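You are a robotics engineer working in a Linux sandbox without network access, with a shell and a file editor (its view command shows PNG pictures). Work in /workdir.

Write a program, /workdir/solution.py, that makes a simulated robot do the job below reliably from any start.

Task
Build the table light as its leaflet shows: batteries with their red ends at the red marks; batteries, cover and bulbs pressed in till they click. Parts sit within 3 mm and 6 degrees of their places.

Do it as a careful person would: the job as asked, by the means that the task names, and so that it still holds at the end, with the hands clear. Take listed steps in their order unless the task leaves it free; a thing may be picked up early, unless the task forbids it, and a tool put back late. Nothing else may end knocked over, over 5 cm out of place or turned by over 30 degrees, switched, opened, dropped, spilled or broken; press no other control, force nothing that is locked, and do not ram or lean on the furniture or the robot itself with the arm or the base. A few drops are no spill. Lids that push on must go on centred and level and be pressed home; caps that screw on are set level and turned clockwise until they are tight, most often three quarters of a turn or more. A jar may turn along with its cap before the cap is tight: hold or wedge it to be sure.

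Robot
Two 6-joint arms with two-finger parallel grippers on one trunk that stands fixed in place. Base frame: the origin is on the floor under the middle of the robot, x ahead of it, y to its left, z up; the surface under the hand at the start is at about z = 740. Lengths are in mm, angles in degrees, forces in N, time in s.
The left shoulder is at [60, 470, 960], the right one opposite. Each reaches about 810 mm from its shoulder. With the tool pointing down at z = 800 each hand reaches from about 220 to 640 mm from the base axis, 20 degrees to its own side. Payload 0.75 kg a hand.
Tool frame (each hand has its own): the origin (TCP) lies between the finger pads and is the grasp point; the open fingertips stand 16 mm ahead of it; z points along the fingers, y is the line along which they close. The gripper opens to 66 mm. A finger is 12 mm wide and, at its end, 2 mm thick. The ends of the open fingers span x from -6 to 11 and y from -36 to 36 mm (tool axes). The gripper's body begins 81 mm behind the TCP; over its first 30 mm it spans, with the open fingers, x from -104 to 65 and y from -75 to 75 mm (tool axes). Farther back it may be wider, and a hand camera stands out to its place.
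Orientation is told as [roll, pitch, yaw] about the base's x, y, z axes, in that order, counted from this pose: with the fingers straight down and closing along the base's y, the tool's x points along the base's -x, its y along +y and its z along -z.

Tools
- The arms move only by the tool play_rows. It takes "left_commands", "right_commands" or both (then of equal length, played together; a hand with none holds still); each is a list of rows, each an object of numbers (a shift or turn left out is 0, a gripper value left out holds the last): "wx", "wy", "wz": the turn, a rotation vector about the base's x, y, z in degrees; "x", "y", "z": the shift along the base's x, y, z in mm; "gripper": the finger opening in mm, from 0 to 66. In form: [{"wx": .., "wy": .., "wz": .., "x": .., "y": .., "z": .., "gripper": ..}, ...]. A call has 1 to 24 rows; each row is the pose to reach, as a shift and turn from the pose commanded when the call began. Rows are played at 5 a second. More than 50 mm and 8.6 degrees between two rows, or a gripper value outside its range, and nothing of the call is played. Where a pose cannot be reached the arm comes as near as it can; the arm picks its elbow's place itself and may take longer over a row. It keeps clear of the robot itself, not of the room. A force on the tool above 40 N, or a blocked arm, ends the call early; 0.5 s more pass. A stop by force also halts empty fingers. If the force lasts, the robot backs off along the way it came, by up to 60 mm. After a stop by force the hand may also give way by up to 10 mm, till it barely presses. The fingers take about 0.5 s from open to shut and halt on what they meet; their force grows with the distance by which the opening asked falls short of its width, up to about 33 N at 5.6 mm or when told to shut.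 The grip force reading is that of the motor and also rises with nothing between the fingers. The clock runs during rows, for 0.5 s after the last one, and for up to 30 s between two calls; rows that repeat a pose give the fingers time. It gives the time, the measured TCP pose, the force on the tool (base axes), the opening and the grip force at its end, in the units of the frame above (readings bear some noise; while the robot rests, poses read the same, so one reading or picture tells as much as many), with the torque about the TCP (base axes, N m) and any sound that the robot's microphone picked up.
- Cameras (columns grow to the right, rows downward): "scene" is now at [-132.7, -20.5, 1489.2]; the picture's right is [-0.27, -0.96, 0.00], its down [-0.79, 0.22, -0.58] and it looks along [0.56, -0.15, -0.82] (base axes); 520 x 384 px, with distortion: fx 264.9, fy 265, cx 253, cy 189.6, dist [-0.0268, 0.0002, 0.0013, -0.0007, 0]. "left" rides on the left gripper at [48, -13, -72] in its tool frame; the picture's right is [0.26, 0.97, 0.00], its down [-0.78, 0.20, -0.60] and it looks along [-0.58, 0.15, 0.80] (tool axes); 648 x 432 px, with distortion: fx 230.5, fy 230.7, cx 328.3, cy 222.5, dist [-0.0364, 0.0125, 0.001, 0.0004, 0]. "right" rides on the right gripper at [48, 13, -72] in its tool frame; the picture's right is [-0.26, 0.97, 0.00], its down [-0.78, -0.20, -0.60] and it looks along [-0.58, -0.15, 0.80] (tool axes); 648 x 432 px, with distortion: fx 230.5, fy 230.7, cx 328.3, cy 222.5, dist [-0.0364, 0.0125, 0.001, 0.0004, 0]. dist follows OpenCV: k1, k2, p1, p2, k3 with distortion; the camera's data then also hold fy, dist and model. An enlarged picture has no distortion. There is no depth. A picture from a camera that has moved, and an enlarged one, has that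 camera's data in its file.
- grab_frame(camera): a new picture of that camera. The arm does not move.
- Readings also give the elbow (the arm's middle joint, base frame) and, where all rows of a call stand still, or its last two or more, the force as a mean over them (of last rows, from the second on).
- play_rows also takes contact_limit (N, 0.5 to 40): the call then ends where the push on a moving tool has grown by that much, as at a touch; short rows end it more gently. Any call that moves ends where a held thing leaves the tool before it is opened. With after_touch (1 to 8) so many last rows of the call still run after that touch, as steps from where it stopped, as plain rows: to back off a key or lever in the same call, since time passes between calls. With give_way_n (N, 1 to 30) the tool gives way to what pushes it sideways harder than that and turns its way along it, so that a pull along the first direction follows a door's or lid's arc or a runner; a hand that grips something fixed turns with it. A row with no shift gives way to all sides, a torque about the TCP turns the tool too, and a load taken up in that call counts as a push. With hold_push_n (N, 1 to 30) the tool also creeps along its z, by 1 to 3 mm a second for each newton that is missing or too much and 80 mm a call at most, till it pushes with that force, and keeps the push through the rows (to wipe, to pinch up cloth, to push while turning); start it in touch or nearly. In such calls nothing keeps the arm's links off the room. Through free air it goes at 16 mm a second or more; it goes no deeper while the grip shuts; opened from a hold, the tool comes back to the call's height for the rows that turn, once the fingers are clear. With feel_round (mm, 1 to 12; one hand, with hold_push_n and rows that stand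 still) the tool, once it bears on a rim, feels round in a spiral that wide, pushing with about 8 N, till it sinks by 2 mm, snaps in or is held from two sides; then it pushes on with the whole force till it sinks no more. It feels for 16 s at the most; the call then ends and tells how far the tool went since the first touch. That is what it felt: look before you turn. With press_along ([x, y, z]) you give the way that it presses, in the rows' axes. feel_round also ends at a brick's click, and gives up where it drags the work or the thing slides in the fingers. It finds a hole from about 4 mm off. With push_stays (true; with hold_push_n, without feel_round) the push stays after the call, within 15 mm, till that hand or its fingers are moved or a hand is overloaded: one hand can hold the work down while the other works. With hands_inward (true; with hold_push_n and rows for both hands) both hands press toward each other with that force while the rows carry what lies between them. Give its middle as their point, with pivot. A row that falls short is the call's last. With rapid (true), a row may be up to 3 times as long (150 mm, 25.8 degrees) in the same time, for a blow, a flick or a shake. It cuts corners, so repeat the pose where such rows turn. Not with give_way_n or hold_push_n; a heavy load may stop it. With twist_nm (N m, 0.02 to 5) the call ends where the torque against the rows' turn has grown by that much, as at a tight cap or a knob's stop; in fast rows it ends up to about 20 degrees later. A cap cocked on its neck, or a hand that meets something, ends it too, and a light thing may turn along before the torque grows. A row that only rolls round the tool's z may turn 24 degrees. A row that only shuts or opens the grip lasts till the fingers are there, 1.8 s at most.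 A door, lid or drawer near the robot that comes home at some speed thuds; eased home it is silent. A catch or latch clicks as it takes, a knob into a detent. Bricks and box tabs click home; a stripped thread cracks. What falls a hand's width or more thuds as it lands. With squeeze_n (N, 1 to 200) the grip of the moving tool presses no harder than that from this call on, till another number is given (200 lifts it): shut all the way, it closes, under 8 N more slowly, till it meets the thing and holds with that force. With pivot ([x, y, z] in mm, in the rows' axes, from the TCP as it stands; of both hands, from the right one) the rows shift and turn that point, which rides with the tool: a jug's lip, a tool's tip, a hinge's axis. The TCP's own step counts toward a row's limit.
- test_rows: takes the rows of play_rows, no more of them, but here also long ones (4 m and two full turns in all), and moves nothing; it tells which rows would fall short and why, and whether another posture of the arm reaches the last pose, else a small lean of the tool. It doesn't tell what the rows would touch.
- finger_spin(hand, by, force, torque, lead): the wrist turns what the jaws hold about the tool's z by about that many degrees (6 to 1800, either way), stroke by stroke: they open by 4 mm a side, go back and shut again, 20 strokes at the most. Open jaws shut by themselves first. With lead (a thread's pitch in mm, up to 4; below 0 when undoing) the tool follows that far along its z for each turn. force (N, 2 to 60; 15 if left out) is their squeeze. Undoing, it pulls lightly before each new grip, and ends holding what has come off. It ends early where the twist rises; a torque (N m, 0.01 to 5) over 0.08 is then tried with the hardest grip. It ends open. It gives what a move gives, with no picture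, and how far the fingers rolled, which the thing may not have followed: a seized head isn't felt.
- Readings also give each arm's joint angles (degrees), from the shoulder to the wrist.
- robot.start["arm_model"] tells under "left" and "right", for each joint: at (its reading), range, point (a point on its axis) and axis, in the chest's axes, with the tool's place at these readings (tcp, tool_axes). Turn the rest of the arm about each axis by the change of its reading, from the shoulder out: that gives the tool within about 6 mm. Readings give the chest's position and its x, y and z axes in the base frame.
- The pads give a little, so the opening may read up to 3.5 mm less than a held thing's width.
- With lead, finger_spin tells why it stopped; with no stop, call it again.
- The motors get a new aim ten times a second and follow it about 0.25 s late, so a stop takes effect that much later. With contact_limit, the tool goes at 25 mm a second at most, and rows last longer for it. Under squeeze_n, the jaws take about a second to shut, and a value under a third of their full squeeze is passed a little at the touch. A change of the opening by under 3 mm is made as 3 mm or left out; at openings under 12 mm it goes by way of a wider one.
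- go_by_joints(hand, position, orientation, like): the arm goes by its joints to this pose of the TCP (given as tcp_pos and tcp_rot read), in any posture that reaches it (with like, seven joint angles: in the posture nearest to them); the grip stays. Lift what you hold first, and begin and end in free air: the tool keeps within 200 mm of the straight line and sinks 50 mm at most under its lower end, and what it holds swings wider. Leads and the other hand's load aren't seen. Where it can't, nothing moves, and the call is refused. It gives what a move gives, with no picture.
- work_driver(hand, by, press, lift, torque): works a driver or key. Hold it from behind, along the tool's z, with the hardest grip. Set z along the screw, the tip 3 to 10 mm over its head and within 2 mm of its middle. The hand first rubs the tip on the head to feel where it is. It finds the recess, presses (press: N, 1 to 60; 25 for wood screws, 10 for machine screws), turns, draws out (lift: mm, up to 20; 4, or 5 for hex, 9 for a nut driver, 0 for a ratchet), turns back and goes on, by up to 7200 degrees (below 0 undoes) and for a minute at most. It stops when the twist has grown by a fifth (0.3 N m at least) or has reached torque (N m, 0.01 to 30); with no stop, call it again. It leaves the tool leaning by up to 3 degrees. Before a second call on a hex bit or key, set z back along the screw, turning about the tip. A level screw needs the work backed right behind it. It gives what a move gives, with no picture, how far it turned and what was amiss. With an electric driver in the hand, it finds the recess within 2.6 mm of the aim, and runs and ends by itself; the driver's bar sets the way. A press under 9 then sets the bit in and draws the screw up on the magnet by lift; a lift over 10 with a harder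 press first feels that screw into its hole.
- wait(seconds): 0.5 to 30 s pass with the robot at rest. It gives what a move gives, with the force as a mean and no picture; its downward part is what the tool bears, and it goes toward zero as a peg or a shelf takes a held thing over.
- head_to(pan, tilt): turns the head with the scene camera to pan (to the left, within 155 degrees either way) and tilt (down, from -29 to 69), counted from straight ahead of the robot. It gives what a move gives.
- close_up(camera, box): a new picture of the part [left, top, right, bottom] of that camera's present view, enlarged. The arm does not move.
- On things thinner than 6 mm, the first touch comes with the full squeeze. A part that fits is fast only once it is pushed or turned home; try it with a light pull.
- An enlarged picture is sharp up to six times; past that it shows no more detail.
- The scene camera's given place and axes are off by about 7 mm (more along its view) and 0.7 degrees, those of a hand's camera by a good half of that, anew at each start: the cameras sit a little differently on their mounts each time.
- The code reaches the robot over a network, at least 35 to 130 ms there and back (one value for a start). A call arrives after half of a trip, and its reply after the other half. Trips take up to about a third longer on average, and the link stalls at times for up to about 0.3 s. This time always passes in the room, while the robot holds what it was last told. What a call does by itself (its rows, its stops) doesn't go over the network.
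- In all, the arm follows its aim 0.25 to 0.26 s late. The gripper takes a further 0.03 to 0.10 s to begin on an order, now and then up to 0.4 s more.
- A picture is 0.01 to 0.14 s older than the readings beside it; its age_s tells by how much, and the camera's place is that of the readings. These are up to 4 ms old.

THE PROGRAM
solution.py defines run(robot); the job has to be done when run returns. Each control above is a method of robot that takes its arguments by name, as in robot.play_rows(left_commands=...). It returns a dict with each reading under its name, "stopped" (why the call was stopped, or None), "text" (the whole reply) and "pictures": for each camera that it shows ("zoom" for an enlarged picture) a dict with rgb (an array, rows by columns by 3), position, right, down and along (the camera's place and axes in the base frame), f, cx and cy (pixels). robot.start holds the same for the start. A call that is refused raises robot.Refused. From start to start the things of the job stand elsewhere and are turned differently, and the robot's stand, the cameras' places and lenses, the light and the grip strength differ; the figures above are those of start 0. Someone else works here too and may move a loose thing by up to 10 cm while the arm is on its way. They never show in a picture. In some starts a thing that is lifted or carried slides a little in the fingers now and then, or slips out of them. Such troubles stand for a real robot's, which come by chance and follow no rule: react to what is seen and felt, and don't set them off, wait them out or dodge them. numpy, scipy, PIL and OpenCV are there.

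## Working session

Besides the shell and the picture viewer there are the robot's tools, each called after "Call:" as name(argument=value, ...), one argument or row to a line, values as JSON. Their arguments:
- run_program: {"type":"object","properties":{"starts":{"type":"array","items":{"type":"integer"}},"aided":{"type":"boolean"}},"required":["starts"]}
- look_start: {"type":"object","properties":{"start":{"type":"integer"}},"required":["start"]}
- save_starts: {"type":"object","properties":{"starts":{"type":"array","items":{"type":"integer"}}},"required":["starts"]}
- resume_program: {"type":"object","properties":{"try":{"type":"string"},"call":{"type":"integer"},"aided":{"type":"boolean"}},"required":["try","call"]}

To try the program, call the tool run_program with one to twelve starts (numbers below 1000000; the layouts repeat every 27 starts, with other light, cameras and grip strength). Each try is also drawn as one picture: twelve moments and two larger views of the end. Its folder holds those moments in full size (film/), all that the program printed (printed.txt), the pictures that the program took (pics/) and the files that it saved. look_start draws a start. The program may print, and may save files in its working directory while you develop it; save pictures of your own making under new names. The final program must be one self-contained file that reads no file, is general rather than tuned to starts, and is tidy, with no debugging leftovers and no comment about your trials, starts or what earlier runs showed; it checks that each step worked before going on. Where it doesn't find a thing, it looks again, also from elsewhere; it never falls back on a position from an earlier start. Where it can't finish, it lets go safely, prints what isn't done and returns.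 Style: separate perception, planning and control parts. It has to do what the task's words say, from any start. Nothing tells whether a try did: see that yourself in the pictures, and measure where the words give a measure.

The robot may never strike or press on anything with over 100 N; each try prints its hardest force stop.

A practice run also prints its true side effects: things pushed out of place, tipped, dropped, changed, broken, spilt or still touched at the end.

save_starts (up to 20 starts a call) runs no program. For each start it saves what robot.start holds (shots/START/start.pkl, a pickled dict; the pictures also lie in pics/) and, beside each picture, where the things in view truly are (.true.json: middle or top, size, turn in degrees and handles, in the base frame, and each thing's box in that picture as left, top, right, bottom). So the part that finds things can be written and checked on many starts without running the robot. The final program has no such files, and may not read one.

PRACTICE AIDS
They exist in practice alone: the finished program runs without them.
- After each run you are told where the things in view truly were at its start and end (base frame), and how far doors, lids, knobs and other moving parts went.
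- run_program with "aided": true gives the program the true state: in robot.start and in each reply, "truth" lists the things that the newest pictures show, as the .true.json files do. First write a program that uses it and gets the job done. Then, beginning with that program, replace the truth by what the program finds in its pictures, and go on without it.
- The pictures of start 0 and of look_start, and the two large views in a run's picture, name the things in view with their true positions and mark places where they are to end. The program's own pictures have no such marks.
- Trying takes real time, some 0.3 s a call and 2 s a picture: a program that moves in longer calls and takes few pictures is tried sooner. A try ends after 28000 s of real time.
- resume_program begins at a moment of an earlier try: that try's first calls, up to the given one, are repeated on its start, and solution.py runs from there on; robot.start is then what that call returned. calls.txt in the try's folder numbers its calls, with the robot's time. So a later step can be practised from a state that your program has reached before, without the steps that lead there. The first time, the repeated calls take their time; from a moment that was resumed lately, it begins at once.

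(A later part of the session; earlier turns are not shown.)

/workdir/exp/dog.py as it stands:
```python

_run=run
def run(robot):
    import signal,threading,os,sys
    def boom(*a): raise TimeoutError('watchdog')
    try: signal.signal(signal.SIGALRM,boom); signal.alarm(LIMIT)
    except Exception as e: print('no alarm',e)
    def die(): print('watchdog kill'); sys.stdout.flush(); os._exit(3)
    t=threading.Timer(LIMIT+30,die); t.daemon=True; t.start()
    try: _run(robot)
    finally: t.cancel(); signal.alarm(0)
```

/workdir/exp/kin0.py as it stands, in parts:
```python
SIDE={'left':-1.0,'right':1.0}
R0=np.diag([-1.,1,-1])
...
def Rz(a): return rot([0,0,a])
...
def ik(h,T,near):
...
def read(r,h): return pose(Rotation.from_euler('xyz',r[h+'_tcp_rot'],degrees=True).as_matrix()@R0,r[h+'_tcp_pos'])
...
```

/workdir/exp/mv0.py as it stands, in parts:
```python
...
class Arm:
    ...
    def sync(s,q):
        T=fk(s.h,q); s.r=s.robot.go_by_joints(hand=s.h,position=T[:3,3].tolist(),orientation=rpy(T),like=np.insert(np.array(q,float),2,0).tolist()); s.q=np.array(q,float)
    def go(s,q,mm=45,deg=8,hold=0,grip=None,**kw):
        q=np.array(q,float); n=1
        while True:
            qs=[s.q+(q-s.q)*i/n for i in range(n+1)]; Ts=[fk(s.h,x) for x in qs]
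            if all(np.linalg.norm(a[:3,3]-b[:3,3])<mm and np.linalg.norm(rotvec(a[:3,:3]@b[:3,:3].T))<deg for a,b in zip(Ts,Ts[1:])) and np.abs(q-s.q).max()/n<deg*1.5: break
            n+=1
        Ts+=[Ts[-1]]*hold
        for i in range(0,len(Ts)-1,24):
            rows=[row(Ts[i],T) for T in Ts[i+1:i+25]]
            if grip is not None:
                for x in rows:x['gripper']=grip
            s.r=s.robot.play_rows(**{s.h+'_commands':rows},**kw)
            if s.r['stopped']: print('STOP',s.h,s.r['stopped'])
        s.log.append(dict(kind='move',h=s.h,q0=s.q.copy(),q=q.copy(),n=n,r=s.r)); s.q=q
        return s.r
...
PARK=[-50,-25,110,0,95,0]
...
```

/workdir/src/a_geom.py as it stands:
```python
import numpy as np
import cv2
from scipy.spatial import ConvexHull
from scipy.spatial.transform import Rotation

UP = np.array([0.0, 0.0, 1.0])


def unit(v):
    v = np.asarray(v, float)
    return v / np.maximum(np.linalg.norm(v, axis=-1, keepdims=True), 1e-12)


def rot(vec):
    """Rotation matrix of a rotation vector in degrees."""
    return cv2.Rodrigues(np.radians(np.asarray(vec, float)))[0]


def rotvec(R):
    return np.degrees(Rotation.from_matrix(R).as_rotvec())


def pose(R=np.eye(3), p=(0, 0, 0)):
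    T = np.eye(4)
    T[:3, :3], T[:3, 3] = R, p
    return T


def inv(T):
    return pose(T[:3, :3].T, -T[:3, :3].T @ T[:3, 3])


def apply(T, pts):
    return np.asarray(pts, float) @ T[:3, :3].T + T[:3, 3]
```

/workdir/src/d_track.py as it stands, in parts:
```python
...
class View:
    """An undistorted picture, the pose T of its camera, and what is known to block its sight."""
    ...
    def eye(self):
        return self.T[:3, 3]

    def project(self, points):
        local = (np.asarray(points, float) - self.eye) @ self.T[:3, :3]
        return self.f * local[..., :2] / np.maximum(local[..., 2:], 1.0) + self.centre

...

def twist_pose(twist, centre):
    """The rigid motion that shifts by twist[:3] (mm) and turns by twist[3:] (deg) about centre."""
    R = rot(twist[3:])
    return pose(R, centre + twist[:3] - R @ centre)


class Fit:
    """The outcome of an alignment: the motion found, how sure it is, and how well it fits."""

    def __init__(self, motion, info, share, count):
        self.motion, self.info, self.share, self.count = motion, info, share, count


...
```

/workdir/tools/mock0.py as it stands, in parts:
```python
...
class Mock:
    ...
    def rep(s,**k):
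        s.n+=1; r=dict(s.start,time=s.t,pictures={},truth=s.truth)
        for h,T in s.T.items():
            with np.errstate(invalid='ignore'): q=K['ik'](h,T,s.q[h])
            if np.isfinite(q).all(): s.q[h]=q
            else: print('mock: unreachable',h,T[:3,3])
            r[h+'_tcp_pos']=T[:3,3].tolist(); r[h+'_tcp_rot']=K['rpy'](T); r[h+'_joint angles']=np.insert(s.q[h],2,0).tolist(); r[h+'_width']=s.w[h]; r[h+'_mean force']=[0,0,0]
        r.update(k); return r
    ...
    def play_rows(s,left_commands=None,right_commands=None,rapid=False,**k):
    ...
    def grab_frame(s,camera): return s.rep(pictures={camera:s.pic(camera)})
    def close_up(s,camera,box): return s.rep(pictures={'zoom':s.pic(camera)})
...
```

View /workdir/v/a.png

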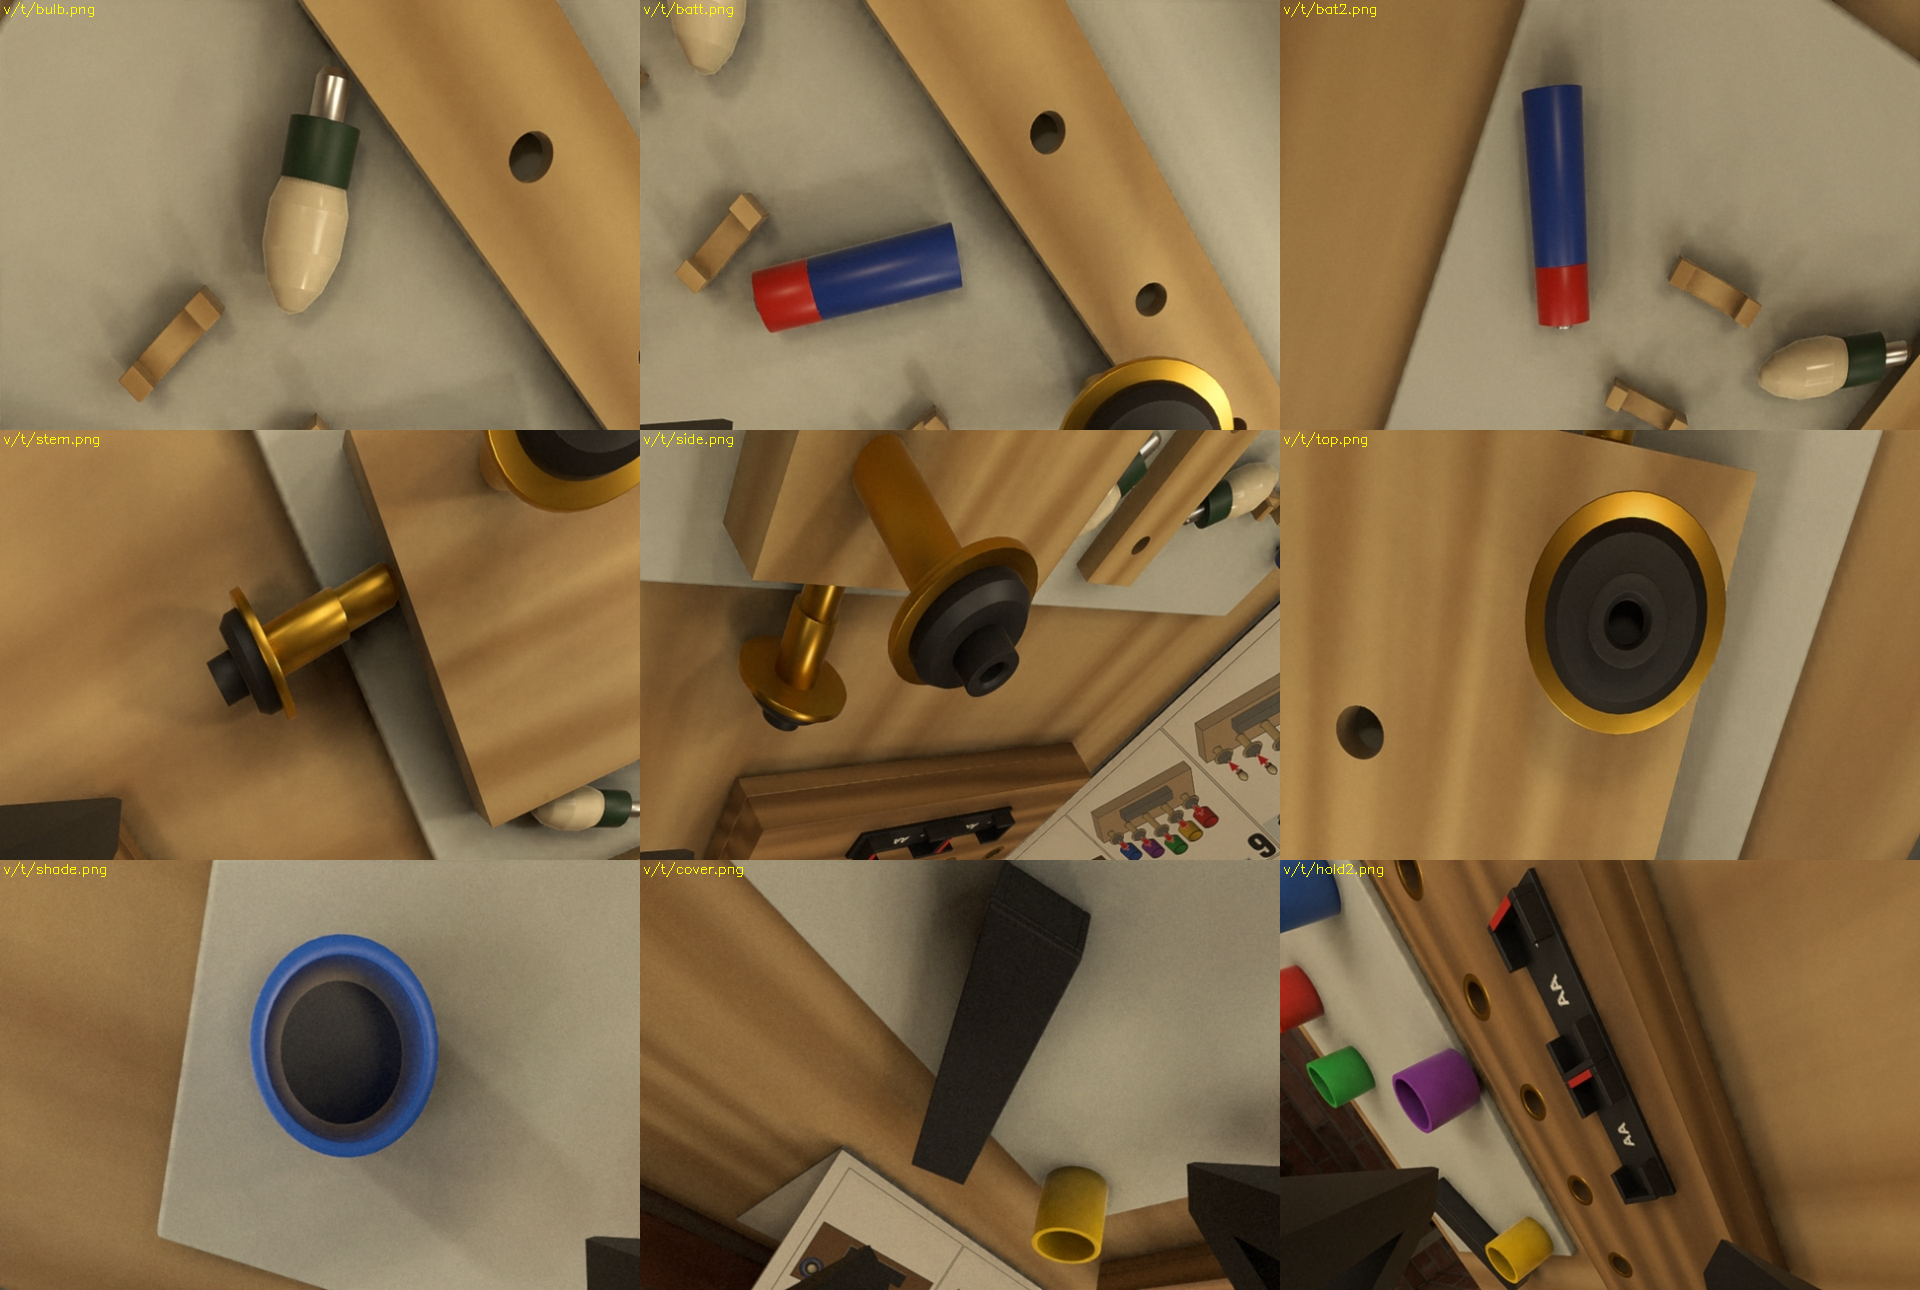

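```bash
cd /workdir; cat > exp/push.py <<'E'
LIMIT=400
def run(robot):
    log=[]
    A={h:Arm(robot,h,log) for h in SIDE}
    for h in SIDE: A[h].sync(PARK)
    r=robot.grab_frame(camera='scene')
    t=[t for t in r['truth'] if 'base' in t['name']][0]; B=pose(Rz(t['yaw']),[*t['centre'][:2],740]); print(t)
    a=A['right']; a.go([20,-5,85,0,95,0],grip=0)
    def to(p,**k):
        T=pose(R0,p); q=ik('right',T,a.q); r=a.go(q,**k); print(np.round(p),r['right_tcp_pos'],r['right_ft_force'],r['stopped']); return r
    p=apply(B,[0,0,0]); s=np.array([p[0]+95,p[1]-20,775.])
    to(s+[0,0,90]); to(s)
    for i in range(1,9): to(s+[-20*i,0,0],mm=8)
    to(s+[-150,0,0]);to(s+[-150,0,100]); a.go([20,-5,85,0,95,0]); a.go(PARK)
    r=robot.grab_frame(camera='scene')
    print([t for t in r['truth'] if 'base' in t['name']][0]); print(r['text'])
E
cat src/a_geom.py exp/kin0.py exp/mv0.py exp/push.py exp/dog.py > solution.py; python3 tools/mock0.py 22 2>&1 | tail -22 | cut -c1-200
```

```text
<string>:47: RuntimeWarning: invalid value encountered in arccos
{'name': 'table light base', 'centre': [492.0, -82.0, 761.0], 'size': [250.0, 110.0, 42.0], 'yaw': 87.0, 'tilt': 0, 'foot_top_z': [740.0, 782.0], 'box': [245, 200, 316, 232]}
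Traceback (most recent call last):
  File "/workdir/tools/mock0.py", line 45, in <module>
    m=Mock(int(st)); G={}; exec(open('/workdir/solution.py').read(),G); os.makedirs('/tmp/mock',exist_ok=True); os.chdir('/tmp/mock'); t=time.time(); G['run'](m); print('mock',st,'calls',m.n,'sim',rou
                                                                                                                                                      ~~~~~~~~^^^
  File "<string>", line 122, in run
  File "<string>", line 108, in run
  File "<string>", line 106, in to
  File "<string>", line 73, in go
  File "<string>", line 42, in fk
  File "<string>", line 37, in Ry
  File "<string>", line 16, in rot
  File "<string>", line 117, in boom
TimeoutError: watchdog
```

```bash
cd /workdir; sed -i 's/        while True:/        assert np.isfinite(q).all()\n        for _ in range(200):/' exp/mv0.py
python3 - <<'E'
s=open('exp/push.py').read()
s=s.replace("p=apply(B,[0,0,0]); s=np.array([p[0]+95,p[1]-20,775.])","s=apply(B,[155,-25,35])")
s=s.replace("range(1,9)","range(1,8)").replace("-150","-125")
open('exp/push.py','w').write(s)
E
cat src/a_geom.py exp/kin0.py exp/mv0.py exp/push.py exp/dog.py > solution.py; timeout 60 python3 tools/mock0.py 25 2>&1 | tail -32 | cut -c1-200 | head -14
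```

```text
[ 540. -195.  775.] [539.7457673684338, -194.88654284195164, 775.0000000000002] [0.3, 0.1, 0.1] None
[ 520. -195.  775.] [519.7457673684339, -194.8865428419516, 775.0] [0.3, 0.1, 0.1] None
[ 500. -195.  775.] [499.7457673684338, -194.8865428419517, 775.0000000000002] [0.3, 0.1, 0.1] None
[ 480. -195.  775.] [479.7457673684338, -194.88654284195172, 775.0] [0.3, 0.1, 0.1] None
[ 460. -195.  775.] [459.7457673684338, -194.88654284195152, 775.0000000000003] [0.3, 0.1, 0.1] None
[ 440. -195.  775.] [439.74576736843386, -194.88654284195155, 775.0000000000005] [0.3, 0.1, 0.1] None
[ 420. -195.  775.] [419.7457673684339, -194.8865428419515, 775.0000000000002] [0.3, 0.1, 0.1] None
[ 400. -195.  775.] [399.7457673684339, -194.88654284195155, 775.0000000000001] [0.3, 0.1, 0.1] None
[ 415. -195.  775.] [414.74576736843375, -194.88654284195164, 775.0] [0.3, 0.1, 0.1] None
[ 415. -195.  875.] [414.7457673684338, -194.8865428419515, 875.0] [0.3, 0.1, 0.1] None
{'name': 'table light base', 'centre': [404.0, -116.0, 761.0], 'size': [250.0, 110.0, 42.0], 'yaw': -21.0, 'tilt': 0, 'foot_top_z': [740.0, 782.0], 'box': [264, 184, 315, 252]}
time: 0.0
left_tcp_pos: [339.9, 96.4, 1005.2]
left_tcp_rot: [1.0, 0.7, -0.2]
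```

Call:
run_program(
  starts=[25],
  aided=true,
)

```text
start 25: the program ran to its end; ended at 28 s after 18 calls; force stops 0; side effects: none; picture: runs/009_start25/film.png
truly, at the start (base frame, mm): table light base middle [404.0, -116.0, 761.0], turned -21.0 degrees; short stem middle [502.0, 152.0, 778.0], turned -130.0 degrees; red shade middle [411.0, -367.0, 768.0], turned 40.0 degrees; medium stem middle [221.0, 151.0, 780.0], turned -163.0 degrees; yellow shade middle [563.0, -277.0, 768.0], turned -158.0 degrees; tall stem middle [222.0, 298.0, 790.0], turned 107.0 degrees; green shade middle [456.0, -479.0, 768.0], turned 159.0 degrees; medium stem middle [442.0, 159.0, 765.0], turned -93.0 degrees; purple shade middle [389.0, -296.0, 768.0], turned -174.0 degrees; short stem middle [358.0, 22.0, 758.0], turned -46.0 degrees; blue shade middle [240.0, -352.0, 764.0], turned 4.0 degrees; push-in bulb middle [417.0, 257.0, 755.0], turned -96.0 degrees; push-in bulb middle [571.0, 145.0, 755.0], turned -165.0 degrees; push-in bulb middle [259.0, 220.0, 755.0], turned 8.0 degrees; push-in bulb middle [249.0, 93.0, 755.0], turned 142.0 degrees; push-in bulb middle [311.0, 274.0, 755.0], turned -117.0 degrees
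truly, at the end (base frame, mm): table light base middle [336.0, -82.0, 761.0], turned -35.0 degrees; short stem middle [502.0, 152.0, 778.0], turned -130.0 degrees; red shade middle [411.0, -367.0, 768.0], turned 40.0 degrees; medium stem middle [221.0, 151.0, 780.0], turned -163.0 degrees; yellow shade middle [563.0, -277.0, 768.0], turned -158.0 degrees; tall stem middle [222.0, 298.0, 790.0], turned 107.0 degrees; green shade middle [456.0, -479.0, 768.0], turned 159.0 degrees; medium stem middle [442.0, 159.0, 765.0], turned -93.0 degrees; purple shade middle [389.0, -296.0, 768.0], turned -174.0 degrees; short stem middle [358.0, 22.0, 758.0], turned -46.0 degrees; blue shade middle [240.0, -352.0, 764.0], turned 4.0 degrees; push-in bulb middle [417.0, 257.0, 755.0], turned -96.0 degrees; push-in bulb middle [571.0, 145.0, 755.0], turned -165.0 degrees; push-in bulb middle [259.0, 220.0, 755.0], turned 8.0 degrees; push-in bulb middle [249.0, 93.0, 755.0], turned 140.0 degrees; push-in bulb middle [311.0, 274.0, 755.0], turned -117.0 degrees
{'name': 'table light base', 'centre': [404.0, -116.0, 761.0], 'size': [250.0, 110.0, 42.0], 'yaw': -21.0, 'tilt': 0, 'foot_top_z': [740.0, 782.0]}
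[ 540. -195.  865.] [536.6, -198.9, 856.2] [-7.9, -3.7, -0.1] None
[ 540. -195.  775.] [539.1, -198.1, 770.1] [0.3, -0.3, 2.2] None
[ 520. -195.  775.] [518.7, -204.5, 756.4] [8.5, 4.2, -2.5] None
[ 500. -195.  775.] [504.0, -208.7, 761.0] [9.0, 0.8, 0.4] None
[ 480. -195.  775.] [486.4, -210.5, 763.1] [9.0, 1.3, -0.3] None
[ 460. -195.  775.] [468.5, -210.4, 764.2] [9.4, 0.1, 0.6] None
[ 440. -195.  775.] [448.9, -210.3, 765.9] [9.7, -0.7, 2.1] None
[ 420. -195.  775.] [429.5, -209.6, 766.7] [7.8, -0.3, 1.9] None
[ 400. -195.  775.] [407.4, -208.4, 767.1] [7.3, -0.9, 1.8] None
[ 415. -195.  775.] [410.5, -204.3, 769.8] [-5.0, -5.6, 2.9] None
[ 415. -195.  875.] [410.6, -202.5, 857.6] [-0.5, -0.5, -3.3] None
{'name': 'table light base', 'centre': [336.0, -82.0, 761.0], 'size': [250.0, 110.0, 42.0], 'yaw': -35.0, 'tilt': 0, 'foot_top_z': [740.0, 782.0]}
taken
```

```bash
cd /workdir
cat > src/e_arm.py <<'E'


# ======================================================================================
# The arms and grippers: geometry (six joint angles q, in degrees)
# ======================================================================================

SIDE = {"left": -1.0, "right": 1.0}
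SHOULDER = {hand: np.array([60.0, -470.0 * side, 960.0]) for hand, side in SIDE.items()}
UPPER_ARM = np.array([59.55, 0.0, 300.0])
FOREARM = 300.0
WRIST_TO_TCP = 199.7
TOOL_DOWN = np.diag([-1.0, 1.0, -1.0])
FINGERTIP = 16.0
FULL_OPENING = 66.0

# The wrist is kept bent one way, so that no path crosses its singularity.
JOINT_LOW = np.array([-120.0, -95.0, 22.0, -168.0, 14.0, -168.0])
JOINT_HIGH = np.array([120.0, 66.0, 165.0, 168.0, 120.0, 168.0])
PARKED = np.array([-50.0, -25.0, 110.0, 0.0, 95.0, 0.0])
READY = np.array([20.0, -15.0, 88.0, 0.0, 95.0, 0.0])


def about(axis, angles):
    """Rotation matrices about x, y or z (0, 1, 2) for an array of angles."""
    angles = np.radians(np.asarray(angles, float))
    i, j = (axis + 1) % 3, (axis + 2) % 3
    R = np.zeros(angles.shape + (3, 3))
    R[..., axis, axis] = 1
    R[..., i, i] = R[..., j, j] = np.cos(angles)
    R[..., j, i] = np.sin(angles)
    R[..., i, j] = -R[..., j, i]
    return R


def links(hand, q):
    """The elbow, the wrist, the six joint axes and the tool's pose."""
    side, q = SIDE[hand], np.moveaxis(np.asarray(q, float), -1, 0)
    waist = about(2, side * q[0])
    elbow = SHOULDER[hand] + waist @ about(1, q[1]) @ UPPER_ARM
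    forearm = waist @ about(1, q[1] + q[2]) @ about(2, side * q[3])
    wrist = elbow + FOREARM * forearm[..., 2]
    tool = forearm @ about(1, q[4]) @ about(2, side * q[5])
    axes = [side * waist[..., 2], waist[..., 1], waist[..., 1],
            side * forearm[..., 2], forearm[..., 1], side * tool[..., 2]]
    return elbow, wrist, axes, pose(tool, wrist + WRIST_TO_TCP * tool[..., 2])


def forward(hand, q):
    return links(hand, q)[3]


def jacobian(hand, q, point):
    """The twist (mm, degrees) of a point that rides on the tool, for a degree of each joint."""
    elbow, wrist, axes, _ = links(hand, q)
    pivots = np.array([SHOULDER[hand], SHOULDER[hand], elbow, wrist, wrist, wrist])
    return np.c_[np.radians(np.cross(axes, point - pivots)), axes].T


def inverse(hand, T):
    """The joint angles for tool poses; a pose beyond reach gives a straight elbow."""
    side, R = SIDE[hand], T[..., :3, :3]
    x, y, z = np.moveaxis(T[..., :3, 3] - WRIST_TO_TCP * R[..., 2] - SHOULDER[hand], -1, 0)
    upper, crank = np.linalg.norm(UPPER_ARM), np.arctan2(UPPER_ARM[0], UPPER_ARM[2])
    span = np.sqrt(x * x + y * y + z * z)
    bend = np.arccos(np.clip((span ** 2 - upper ** 2 - FOREARM ** 2) / (2 * upper * FOREARM), -1, 1))
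    lift = np.arctan2(FOREARM * np.sin(bend), upper + FOREARM * np.cos(bend))
    waist, shoulder, elbow = np.degrees(
        [np.arctan2(y, x), np.arctan2(np.hypot(x, y), z) - lift - crank, bend + crank])
    M = np.swapaxes(about(2, waist) @ about(1, shoulder + elbow), -1, -2) @ R
    roll, pitch, spin = np.degrees([np.arctan2(M[..., 1, 2], M[..., 0, 2]),
                                    np.arccos(np.clip(M[..., 2, 2], -1, 1)),
                                    np.arctan2(M[..., 2, 1], -M[..., 2, 0])])
    return np.stack([side * waist, shoulder, elbow, side * roll, pitch, side * spin], axis=-1)


def joint_room(q):
    """How many degrees the posture is from its nearest limit; below 0 it cannot be taken."""
    return np.minimum(q - JOINT_LOW, JOINT_HIGH - q).min(axis=-1)


def read_posture(reply, hand):
    """The joint angles of a reply, sharpened by its finer reading of the tool's pose."""
    q = np.delete(np.array(reply[hand + " joint angles".replace(" ", "_", 1)], float), 2)
    R = Rotation.from_euler("xyz", reply[hand + "_tcp_rot"], degrees=True).as_matrix() @ TOOL_DOWN
    T = forward(hand, q)
    J = jacobian(hand, q, T[:3, 3])
    miss = twist_between(T, pose(R, reply[hand + "_tcp_pos"]))
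    return q + np.linalg.solve(J.T @ J + np.eye(6), J.T @ miss)
E
sed -i 's/reply\[hand + " joint angles".replace(" ", "_", 1)\]/reply[hand + "_joint angles"]/' src/e_arm.py
python3 - <<'E'
s=open('src/a_geom.py').read()
a=s.index('def pose(')
s=s[:a]+'''def pose(R=np.eye(3), p=(0, 0, 0)):
    R, p = np.asarray(R, float), np.asarray(p, float)
    T = np.zeros(np.broadcast_shapes(R.shape[:-2], p.shape[:-1]) + (4, 4))
    T[..., :3, :3], T[..., :3, 3], T[..., 3, 3] = R, p, 1
    return T


def inv(T):
    back = np.swapaxes(T[..., :3, :3], -1, -2)
    return pose(back, -(back @ T[..., :3, 3:])[..., 0])


def apply(T, points):
    """Points (n x 3, or one) moved by a pose, or by each of many poses."""
    points = np.asarray(points, float)
    shift = T[..., :3, 3] if points.ndim == 1 else T[..., None, :3, 3]
    return points @ np.swapaxes(T[..., :3, :3], -1, -2) + shift


def shifted(T, by):
    return pose(T[..., :3, :3], T[..., :3, 3] + by)


def twist_pose(twist, centre):
    """The rigid motion that shifts by twist[:3] (mm) and turns by twist[3:] (deg) about centre."""
    R = rot(twist[3:])
    return pose(R, centre + twist[:3] - R @ centre)


def twist_between(A, B, centre=None):
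    """The twist about centre (else A's origin) that takes pose A to pose B."""
    centre = A[:3, 3] if centre is None else centre
    motion = B @ inv(A)
    return np.r_[apply(motion, centre) - centre, rotvec(motion[:3, :3])]


def angle_between(a, b):
    return np.degrees(np.arccos(np.clip((unit(a) * unit(b)).sum(axis=-1), -1, 1)))
'''
open('src/a_geom.py','w').write(s)
s=open('src/d_track.py').read()
a=s.index('def twist_pose'); b=s.index('class Fit')
open('src/d_track.py','w').write(s[:a]+s[b:])
E
cat tools/k.py
cat > tools/lib.py <<'E'
import glob as _g,pickle,sys,json,time,os
for _f in sorted(_g.glob('/workdir/src/*.py')): exec(compile(open(_f).read(),_f,'exec'))
np.set_printoptions(precision=2,suppress=True,linewidth=170)
sys.path.insert(0,'/workdir/tools')
def draw(view,rows_list,scale=1,box=None):
    im=cv2.resize(view.rgb[...,::-1],None,fx=scale,fy=scale,interpolation=cv2.INTER_CUBIC)
    for rows,c in zip(rows_list,[(0,255,0),(255,255,0),(255,0,255),(0,255,255)]*19):
        if len(rows):
            for p in view.project(rows[:,:3]):
                if np.abs(p).max()<1e4: cv2.circle(im,tuple((((p+.5)*scale-.5)*16).astype(int).tolist()),10,c,-1,cv2.LINE_AA,4)
    if box is not None: x0,y0,x1,y1=(np.maximum(np.array(box),0)*scale).astype(int); im=im[y0:y1,x0:x1]
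    return im
def sheet(ims,cols,fn='/workdir/v/a.png'):
    H=max(i.shape[0] for i in ims);W=max(i.shape[1] for i in ims)
    ims=[np.pad(i,((0,H-i.shape[0]),(0,W-i.shape[1]),(0,0))) for i in ims]
    while len(ims)%cols: ims.append(np.zeros_like(ims[0]))
    cv2.imwrite(fn,np.vstack([np.hstack(ims[i:i+cols]) for i in range(0,len(ims),cols)]))
def mkview(p):
    U,_,V=np.linalg.svd(np.c_[p['right'],p['down'],p['along']])
    return View(p['rgb'],p['f'],(p['cx'],p['cy']),pose(U@V,p['position']))
E
cat > /tmp/k1.py <<'E'
exec(open('/workdir/tools/lib.py').read())
D=[]
for s in (1,6,9):
    log=pickle.load(open(f'runs/007_start{s}/log.pkl','rb'))
    for h in SIDE:
        L=[l for l in log if l['kind']=='move' and l['h']==h]
        E=[];TAU=[];DQ=[];Q=[]
        for l in L:
            r=l['r']; q=read_posture(r,h); T=forward(h,q); J=jacobian(h,q,T[:3,3])
            J[:3]/=np.radians(1)*1000
            tau=J.T@np.r_[r[h+'_ft_force'],r[h+'_wrist_torque']]
            if np.abs(l['q']-q).max()<4: E.append(l['q']-q);TAU.append(tau);DQ.append(l['q']-l['q0']);Q.append(q)
        E,TAU,DQ,Q=map(np.array,(E,TAU,DQ,Q)); big=np.abs(DQ)>4
        print(s,h,len(E))
        for j in range(6):
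            A=np.c_[E[:,j],np.ones(len(E)),np.sin(np.radians(Q[:,1]+11)),np.sin(np.radians(Q[:,1]+Q[:,2]))]; x=np.linalg.lstsq(A,TAU[:,j],rcond=None)[0]
            p=E[big[:,j]&(DQ[:,j]>0),j];m=E[big[:,j]&(DQ[:,j]<0),j]
            print('  j%d kp'%(j+1),x,'res %.2f'%np.std(A@x-TAU[:,j]),' + %.2f(%.2f) - %.2f(%.2f)'%(p.mean(),p.std(),m.mean(),m.std()))
E
python3 /tmp/k1.py
```

```text
exec(open('/workdir/src/a_geom.py').read()+open('/workdir/exp/kin0.py').read())
import pickle
np.set_printoptions(precision=2,suppress=True,linewidth=170)
def jac(h,q):
    T=fk(h,q);J=np.zeros((6,6))
    for j in range(6):
        d=np.zeros(6);d[j]=.01;U=fk(h,q+d);J[:3,j]=(U[:3,3]-T[:3,3])/np.radians(.01);J[3:,j]=np.radians(rotvec(U[:3,:3]@T[:3,:3].T))/np.radians(.01)
    return J
1 left 43
  j1 kp [-0.25 -0.53  0.24  0.58] res 0.31  + 0.04(0.17) - -0.03(0.11)
  j2 kp [-0.16 -4.87  0.55  5.03] res 0.62  + -0.15(0.44) - -1.54(0.42)
  j3 kp [-1.54 -3.84  0.76  2.58] res 0.99  + -0.12(0.17) - -1.63(0.79)
  j4 kp [ 0.03 -0.31  0.09  0.26] res 0.14  + 0.30(0.16) - -0.24(0.30)
  j5 kp [ 0.06 -6.8   0.86  6.72] res 1.05  + 0.51(0.30) - -0.16(0.27)
  j6 kp [-0.11  0.3   0.04 -0.33] res 0.04  + 0.68(0.14) - -0.28(0.12)
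1 right 80
  j1 kp [-0.12 -0.31  0.1   0.27] res 0.36  + 0.12(0.21) - -0.14(0.15)
  j2 kp [-0.19  0.07  0.28 -0.19] res 0.62  + -0.32(0.38) - -1.64(0.43)
  j3 kp [-1.28 -0.36  0.17 -0.76] res 1.07  + -0.07(0.25) - -1.25(0.72)
  j4 kp [-0.13 -0.04 -0.01  0.06] res 0.12  + 0.34(0.21) - -0.21(0.20)
  j5 kp [-0.11 -4.02  0.63  3.74] res 0.97  + 0.30(0.31) - -0.12(0.45)
  j6 kp [-0.11 -0.13 -0.03  0.16] res 0.04  + 0.41(0.36) - -0.45(0.23)
6 left 80
  j1 kp [-0.32 -0.62 -0.12  0.69] res 0.28  + 0.07(0.22) - -0.27(0.34)
  j2 kp [-0.27 -1.28  0.24  1.26] res 0.48  + -0.37(0.30) - -1.41(0.36)
  j3 kp [-1.72 -2.75  0.    1.94] res 0.85  + 0.00(0.21) - -1.13(0.53)
  j4 kp [-0.11 -0.13 -0.03  0.2 ] res 0.16  + 0.32(0.20) - -0.23(0.24)
  j5 kp [-0.43 -4.28  0.68  4.35] res 0.78  + 0.22(0.33) - -0.19(0.26)
  j6 kp [-0.1  -0.02  0.04 -0.  ] res 0.04  + 0.43(0.31) - -0.55(0.27)
6 right 80
  j1 kp [-0.17 -0.99 -0.33  1.28] res 0.45  + 0.17(0.17) - -0.19(0.22)
  j2 kp [ 0.19  1.63 -0.08 -1.13] res 0.70  + -0.44(0.20) - -1.70(0.42)
  j3 kp [-2.13 -0.14  0.67 -1.45] res 1.16  + 0.01(0.24) - -1.18(0.45)
  j4 kp [-0.08 -0.02 -0.11  0.08] res 0.14  + 0.23(0.18) - -0.24(0.21)
  j5 kp [ 0.21 -1.61  0.63  1.18] res 1.26  + 0.09(0.27) - -0.21(0.22)
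  j6 kp [-0.09  0.08 -0.   -0.08] res 0.04  + 0.42(0.25) - -0.36(0.36)
9 left 80
  j1 kp [-0.58 -0.09  0.25  0.03] res 0.45  + 0.05(0.19) - -0.21(0.21)
  j2 kp [ 0.06 -0.1   0.2   0.24] res 0.75  + -0.29(0.18) - -1.39(0.40)
  j3 kp [-2.    2.17  0.94 -3.95] res 0.74  + 0.08(0.22) - -1.53(0.42)
  j4 kp [-0.13  0.13 -0.12 -0.05] res 0.17  + 0.39(0.26) - -0.18(0.38)
  j5 kp [ 1.23  0.75  0.29 -0.99] res 1.10  + 0.27(0.27) - -0.31(0.22)
  j6 kp [-0.11  0.09  0.05 -0.13] res 0.04  + 0.40(0.25) - -0.31(0.14)
9 right 80
  j1 kp [-0.16  0.68  0.21 -0.8 ] res 0.47  + 0.12(0.20) - -0.06(0.09)
  j2 kp [ 0.19 -0.2   0.09  0.65] res 0.70  + -0.30(0.22) - -1.70(0.39)
  j3 kp [-2.31 -0.59 -0.09 -1.06] res 0.90  + -0.06(0.17) - -1.42(0.38)
  j4 kp [-0.09 -0.04  0.07 -0.03] res 0.15  + 0.36(0.27) - -0.18(0.23)
  j5 kp [ 1.26  0.3   0.76 -0.89] res 1.16  + 0.34(0.23) - -0.21(0.19)
  j6 kp [-0.09 -0.04  0.02  0.03] res 0.04  + 0.45(0.23) - -0.40(0.20)
```

```bash
cd /workdir; cat > exp/stiff.py <<'E'
LIMIT=700
def run(robot):
    log=[]
    A={h:Arm(robot,h,log) for h in SIDE}
    for h in SIDE: A[h].sync(PARK)
    r=robot.grab_frame(camera='scene')
    t=[t for t in r['truth'] if 'base' in t['name']][0]; B=pose(Rz(t['yaw']),[*t['centre'][:2],740])
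    a=A['right']; a.go([20,-5,85,0,95,0],grip=0)
    try:
        p=apply(B,[90,-15,30]); T=pose(R0,p+[0,0,60]); q0=ik('right',T,a.q); a.go(q0)
        for js,step in (([0,3,5],.2),([1],.3),([2,4],.3)):
            q=q0.copy()
            for s in [1]*6+[-1]*10+[1]*6:
                q[js]+=s*step; a.go(q); log[-1]['tag']=str(js)
            a.go(q0)
        for z in list(range(50,-36,-5))+list(range(-25,61,10)):
            r=a.go(ik('right',pose(R0,p+[0,0,z]),a.q)); log[-1]['tag']='press'; log[-1]['z']=z
            if z in(40,20,5,-10,-25,-35): log[-1]['pic']=robot.close_up(camera='right',box=[162,60,486,276])['pictures']['zoom']
            if r['stopped']: break
        a.sync(q0); a.go(ik('right',pose(R0,p+[0,0,25]),a.q))
        for f in (5,12,20,28):
            r=robot.play_rows(right_commands=[{}]*8,hold_push_n=f); print(f,r['text'][:900] if f==12 else '',r['time'],r['right_tcp_pos'],r['right_tcp_rot'],r['right_ft_force'],r['stopped'])
        r=robot.play_rows(right_commands=[{'z':40}]);print(r['right_tcp_pos'])
    finally: pickle.dump(log,open('log.pkl','wb'))
E
git -C /workdir status >/dev/null 2>&1 || (git init -q /workdir; printf 'runs\nshots\npics\nv\nstart0\n' > .gitignore)
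cat src/a_geom.py exp/kin0.py exp/mv0.py exp/stiff.py exp/dog.py > solution.py; timeout 60 python3 tools/mock0.py 25 2>&1 | tail -3 | cut -c1-200
```

```text
28  100.39999999999984 [482.6467191415687, -162.25682185653505, 795.0] [4.641995601056278e-15, 0.0, 1.872159276116518e-15] [0.3, 0.1, 0.1] None
[482.6467191415687, -162.25682185653505, 835.0]
mock 25 calls 116 sim 101 cpu 0.1bash: git: command not found
```

Call:
run_program(
  starts=[25],
  aided=true,
)

```text
start 25: the program ran to its end; ended at 94 s after 102 calls; force stops 1, the hardest at 40 N; side effects: none; picture: runs/010_start25/film.png
truly, at the start (base frame, mm): table light base middle [404.0, -116.0, 761.0], turned -21.0 degrees; short stem middle [502.0, 152.0, 778.0], turned -130.0 degrees; red shade middle [411.0, -367.0, 768.0], turned 40.0 degrees; medium stem middle [221.0, 151.0, 780.0], turned -163.0 degrees; yellow shade middle [563.0, -277.0, 768.0], turned -158.0 degrees; tall stem middle [222.0, 298.0, 790.0], turned 107.0 degrees; green shade middle [456.0, -479.0, 768.0], turned 159.0 degrees; medium stem middle [442.0, 159.0, 765.0], turned -93.0 degrees; purple shade middle [389.0, -296.0, 768.0], turned -174.0 degrees; short stem middle [358.0, 22.0, 758.0], turned -46.0 degrees; blue shade middle [240.0, -352.0, 764.0], turned 4.0 degrees; push-in bulb middle [417.0, 257.0, 755.0], turned -96.0 degrees; push-in bulb middle [571.0, 145.0, 755.0], turned -165.0 degrees; push-in bulb middle [259.0, 220.0, 755.0], turned 8.0 degrees; push-in bulb middle [249.0, 93.0, 755.0], turned 142.0 degrees; push-in bulb middle [311.0, 274.0, 755.0], turned -117.0 degrees
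truly, at the end (base frame, mm): table light base middle [404.0, -116.0, 761.0], turned -21.0 degrees; short stem middle [502.0, 152.0, 778.0], turned -130.0 degrees; red shade middle [411.0, -367.0, 768.0], turned 40.0 degrees; medium stem middle [221.0, 151.0, 780.0], turned -163.0 degrees; yellow shade middle [563.0, -277.0, 768.0], turned -158.0 degrees; tall stem middle [222.0, 298.0, 790.0], turned 107.0 degrees; green shade middle [456.0, -479.0, 768.0], turned 159.0 degrees; medium stem middle [442.0, 159.0, 765.0], turned -93.0 degrees; purple shade middle [389.0, -296.0, 768.0], turned -174.0 degrees; short stem middle [358.0, 22.0, 758.0], turned -46.0 degrees; blue shade middle [240.0, -352.0, 764.0], turned 4.0 degrees; push-in bulb middle [417.0, 257.0, 755.0], turned -96.0 degrees; push-in bulb middle [571.0, 145.0, 755.0], turned -165.0 degrees; push-in bulb middle [259.0, 220.0, 755.0], turned 8.0 degrees; push-in bulb middle [249.0, 93.0, 755.0], turned 142.0 degrees; push-in bulb middle [311.0, 274.0, 755.0], turned -117.0 degrees
STOP right stopped in row 1 (right hand): the force on the tool passed its limit at 40 N (the readings are from after the stop); the commanded pose is now the measured one
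5  86.9 [480.1, -161.3, 783.9] [-0.3, 0.3, 0.3] [-1.5, -0.8, 9.6] None
12 time: 89.1
left_tcp_pos: [205.0, 642.5, 1079.6]
left_tcp_rot: [0.0, 0.9, 50.0]
left_ft_force: [0.5, -0.4, 0.5]
left_mean force: [0.19, 0.18, 0.01]
left_wrist_torque: [0.01, -0.03, -0.02]
left_width: 66.0
left_finger_force: 0.0
left_joint angles: [-50.0, -24.5, 0.0, 110.4, 0.0, 95.1, -0.1]
left_elbow: [15.2, 416.1, 1258.2]
right_tcp_pos: [480.6, -161.2, 783.9]
right_tcp_rot: [-0.2, 0.1, 0.2]
right_ft_force: [-3.8, -0.8, 13.0]
right_mean force: [-2.92, -1.05, 12.27]
right_wrist_torque: [-0.13, 0.13, 0.03]
right_width: 0.3
right_finger_force: 0.4
right_joint angles: [36.3, 46.3, 0.0, 71.8, -0.1, 62.2, 36.0]
right_elbow: [268.0, -316.9, 1123.9]
right joints allow a turn about the tool's z of: [140.0, -210.0]
chest position: [-0.3, -0.0, 959.9]
chest axes: [[1.0, 0.0, 0.0003], [0.0, 1.0, 0.0], [-0.0003, 0.0, 1.0]]
head pan, tilt: [2.2, 49.7]
stops so far: 1, the hardest at 40 N 89.1 [480.6, -161.2, 783.9] [-0.2, 0.1, 0.2] [-3.8, -0.8, 13.0] None
20  91.3 [482.5, -160.0, 783.6] [0.2, -0.3, 0.2] [-7.4, -5.7, 19.4] None
28  93.6 [485.1, -157.7, 783.7] [0.8, -1.1, 0.2] [-11.1, -8.2, 30.0] None
[477.6, -163.9, 784.2]
```

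```bash
cd /workdir; cat > /tmp/k2.py <<'E'
exec(open('/workdir/tools/lib.py').read())
log=pickle.load(open('runs/010_start25/log.pkl','rb')); h='right'
for tag in ('[0, 3, 5]','[1]','[2, 4]'):
    L=[l for l in log if l.get('tag')==tag]; js=eval(tag)
    for j in js:
        c=np.array([l['q'][j] for l in L]); m=np.array([read_posture(l['r'],h)[j] for l in L]); print('j',j+1,'cmd',c-c[0]); print('    mea',m-c[0])
B=pose(about(2,-21),[404,-116,740]); 
for l in log:
    if l.get('tag')=='press':
        r=l['r']; q=read_posture(r,h); T=forward(h,q); J=jacobian(h,q,T[:3,3]); J[:3]/=np.radians(1)*1000
        tau=J.T@np.r_[r[h+'_ft_force'],r[h+'_wrist_torque']]
        print(l['z'],T[:3,3],'e',l['q']-q,'tau',tau,np.array(r[h+'_ft_force']))
E
python3 /tmp/k2.py
```

```text
j 1 cmd [ 0.   0.2  0.4  0.6  0.8  1.   0.8  0.6  0.4  0.2  0.  -0.2 -0.4 -0.6 -0.8 -1.  -0.8 -0.6 -0.4 -0.2  0.   0.2]
    mea [-0.22 -0.12  0.24  0.34  0.51  0.62  0.62  0.61  0.63  0.47  0.26  0.12 -0.16 -0.28 -0.53 -0.67 -0.69 -0.69 -0.67 -0.54 -0.3  -0.07]
j 4 cmd [ 0.   0.2  0.4  0.6  0.8  1.   0.8  0.6  0.4  0.2  0.  -0.2 -0.4 -0.6 -0.8 -1.  -0.8 -0.6 -0.4 -0.2 -0.   0.2]
    mea [-0.03 -0.04 -0.03  0.37  0.38  0.92  1.    0.88  0.83  0.38  0.26  0.1  -0.02 -0.53 -0.53 -0.93 -0.93 -0.74 -0.59 -0.36 -0.23 -0.2 ]
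j 6 cmd [ 0.   0.2  0.4  0.6  0.8  1.   0.8  0.6  0.4  0.2  0.  -0.2 -0.4 -0.6 -0.8 -1.  -0.8 -0.6 -0.4 -0.2  0.   0.2]
    mea [-0.33 -0.12  0.25  0.63  0.66  0.77  0.8   0.57  0.38  0.24  0.06 -0.03 -0.35 -0.36 -0.54 -0.58 -0.59 -0.58 -0.54 -0.52 -0.33 -0.12]
j 2 cmd [ 0.   0.3  0.6  0.9  1.2  1.5  1.2  0.9  0.6  0.3  0.  -0.3 -0.6 -0.9 -1.2 -1.5 -1.2 -0.9 -0.6 -0.3  0.   0.3]
    mea [0.66 0.72 0.95 1.57 1.79 2.07 2.12 2.12 2.12 2.09 2.09 1.91 1.53 1.42 1.06 0.48 0.47 0.44 0.45 0.43 0.43 0.54]
j 3 cmd [ 0.   0.3  0.6  0.9  1.2  1.5  1.2  0.9  0.6  0.3  0.  -0.3 -0.6 -0.9 -1.2 -1.5 -1.2 -0.9 -0.6 -0.3  0.   0.3]
    mea [ 0.53  0.74  1.15  1.28  1.49  1.91  1.87  1.83  1.7   1.1   0.96  0.82  0.22 -0.2  -0.48 -0.68 -0.79 -0.67 -0.37 -0.06  0.43  0.51]
j 5 cmd [ 0.   0.3  0.6  0.9  1.2  1.5  1.2  0.9  0.6  0.3  0.  -0.3 -0.6 -0.9 -1.2 -1.5 -1.2 -0.9 -0.6 -0.3  0.   0.3]
    mea [-0.31  0.    0.3   0.76  0.97  1.4   1.56  0.91  0.48  0.19  0.05 -0.24 -0.33 -0.61 -1.02 -1.15 -1.04 -1.05 -0.75 -0.56 -0.24  0.11]
50 [ 479.7  -163.71  814.1 ] e [-0.06 -0.67  0.04 -0.01 -0.51  0.1 ] tau [ 0.21 -0.94 -0.22  0.09  0.27  0.01] [-1.  -0.2  2.2]
45 [ 480.3  -163.5   809.11] e [-0.03 -0.63 -0.04 -0.02 -0.22  0.12] tau [ 0.09 -0.43 -0.11  0.1   0.16  0.07] [-0.4  0.1  1.1]
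40 [ 480.41 -163.5   804.4 ] e [-0.03 -0.63  0.03 -0.02 -0.29  0.12] tau [ 0.08 -0.74 -0.05  0.08  0.31  0.05] [-1.1 -0.5  1.9]
35 [ 480.61 -163.3   800.9 ] e [-0.04 -0.5   0.1   0.   -0.41  0.11] tau [ 0.07 -0.68 -0.42  0.06 -0.02  0.04] [0.2 0.4 1.3]
30 [ 480.4 -163.5  795.5] e [-0.04 -0.46 -0.06  0.01 -0.25  0.11] tau [ 0.06 -0.49 -0.36  0.03 -0.04  0.03] [0.4 0.5 0.9]
25 [ 480.3 -163.8  790.5] e [-0.01 -0.51  0.03 -0.01 -0.42  0.13] tau [ 0.19 -1.07 -0.58  0.08  0.02  0.02] [0.  0.5 2.1]
20 [ 480.1 -164.   785.8] e [-0.01 -0.37 -0.19  0.01 -0.25  0.12] tau [-0.45 -1.15 -0.8  -0.15 -0.13  0.01] [ 1.3 -0.1  2. ]
15 [ 479.91 -164.09  784.  ] e [-0.01 -0.05 -0.12 -0.01 -0.69  0.13] tau [-0.19 -3.11 -0.39 -0.06  1.02  0.01] [-3.4 -2.9  7.7]
10 [ 480.82 -163.69  783.8 ] e [ 0.01  0.45 -0.07  0.   -0.95  0.13] tau [-0.17 -5.39 -1.18 -0.01  1.33  0.06] [-4.6 -3.6 12.6]
5 [ 481.8 -162.8  783.8] e [ 0.    0.94  0.05 -0.02 -1.22  0.14] tau [ 0.14 -7.45 -1.65  0.01  1.83 -0.01] [-6.6 -4.5 17.4]
0 [ 482.7 -161.8  783.8] e [-0.03  1.47  0.08 -0.03 -1.4   0.12] tau [ 0.11 -9.15 -1.96  0.08  2.28  0.07] [-8.4 -5.7 21.4]
-5 [ 484.3  -160.8   783.71] e [ 0.    1.92  0.25 -0.07 -1.6   0.15] tau [  0.07 -11.66  -2.65   0.04   2.71   0.06] [-10.3  -7.2  26.9]
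-10 [ 485.79 -159.41  783.8 ] e [-0.02  2.47  0.27 -0.1  -1.59  0.1 ] tau [  0.16 -12.66  -3.05   0.12   2.81   0.06] [-10.7  -7.3  29. ]
-15 [ 487.3 -158.3  783.3] e [-0.02  2.92  0.34 -0.1  -1.63  0.1 ] tau [  0.14 -14.38  -3.35   0.11   3.19   0.06] [-12.7  -8.8  32.9]
-20 [ 488.8  -157.3   783.51] e [ 0.01  3.46  0.38 -0.15 -1.76  0.13] tau [  0.17 -15.33  -3.51   0.07   3.43   0.03] [-13.8  -9.6  35.1]
-25 [ 488.19 -154.    784.  ] e [-0.3   4.06  0.39 -0.2  -1.97  0.14] tau [ 0.18  0.2  -0.15  0.08 -0.24  0.  ] [ 0.5  0.8 -0.8]
```

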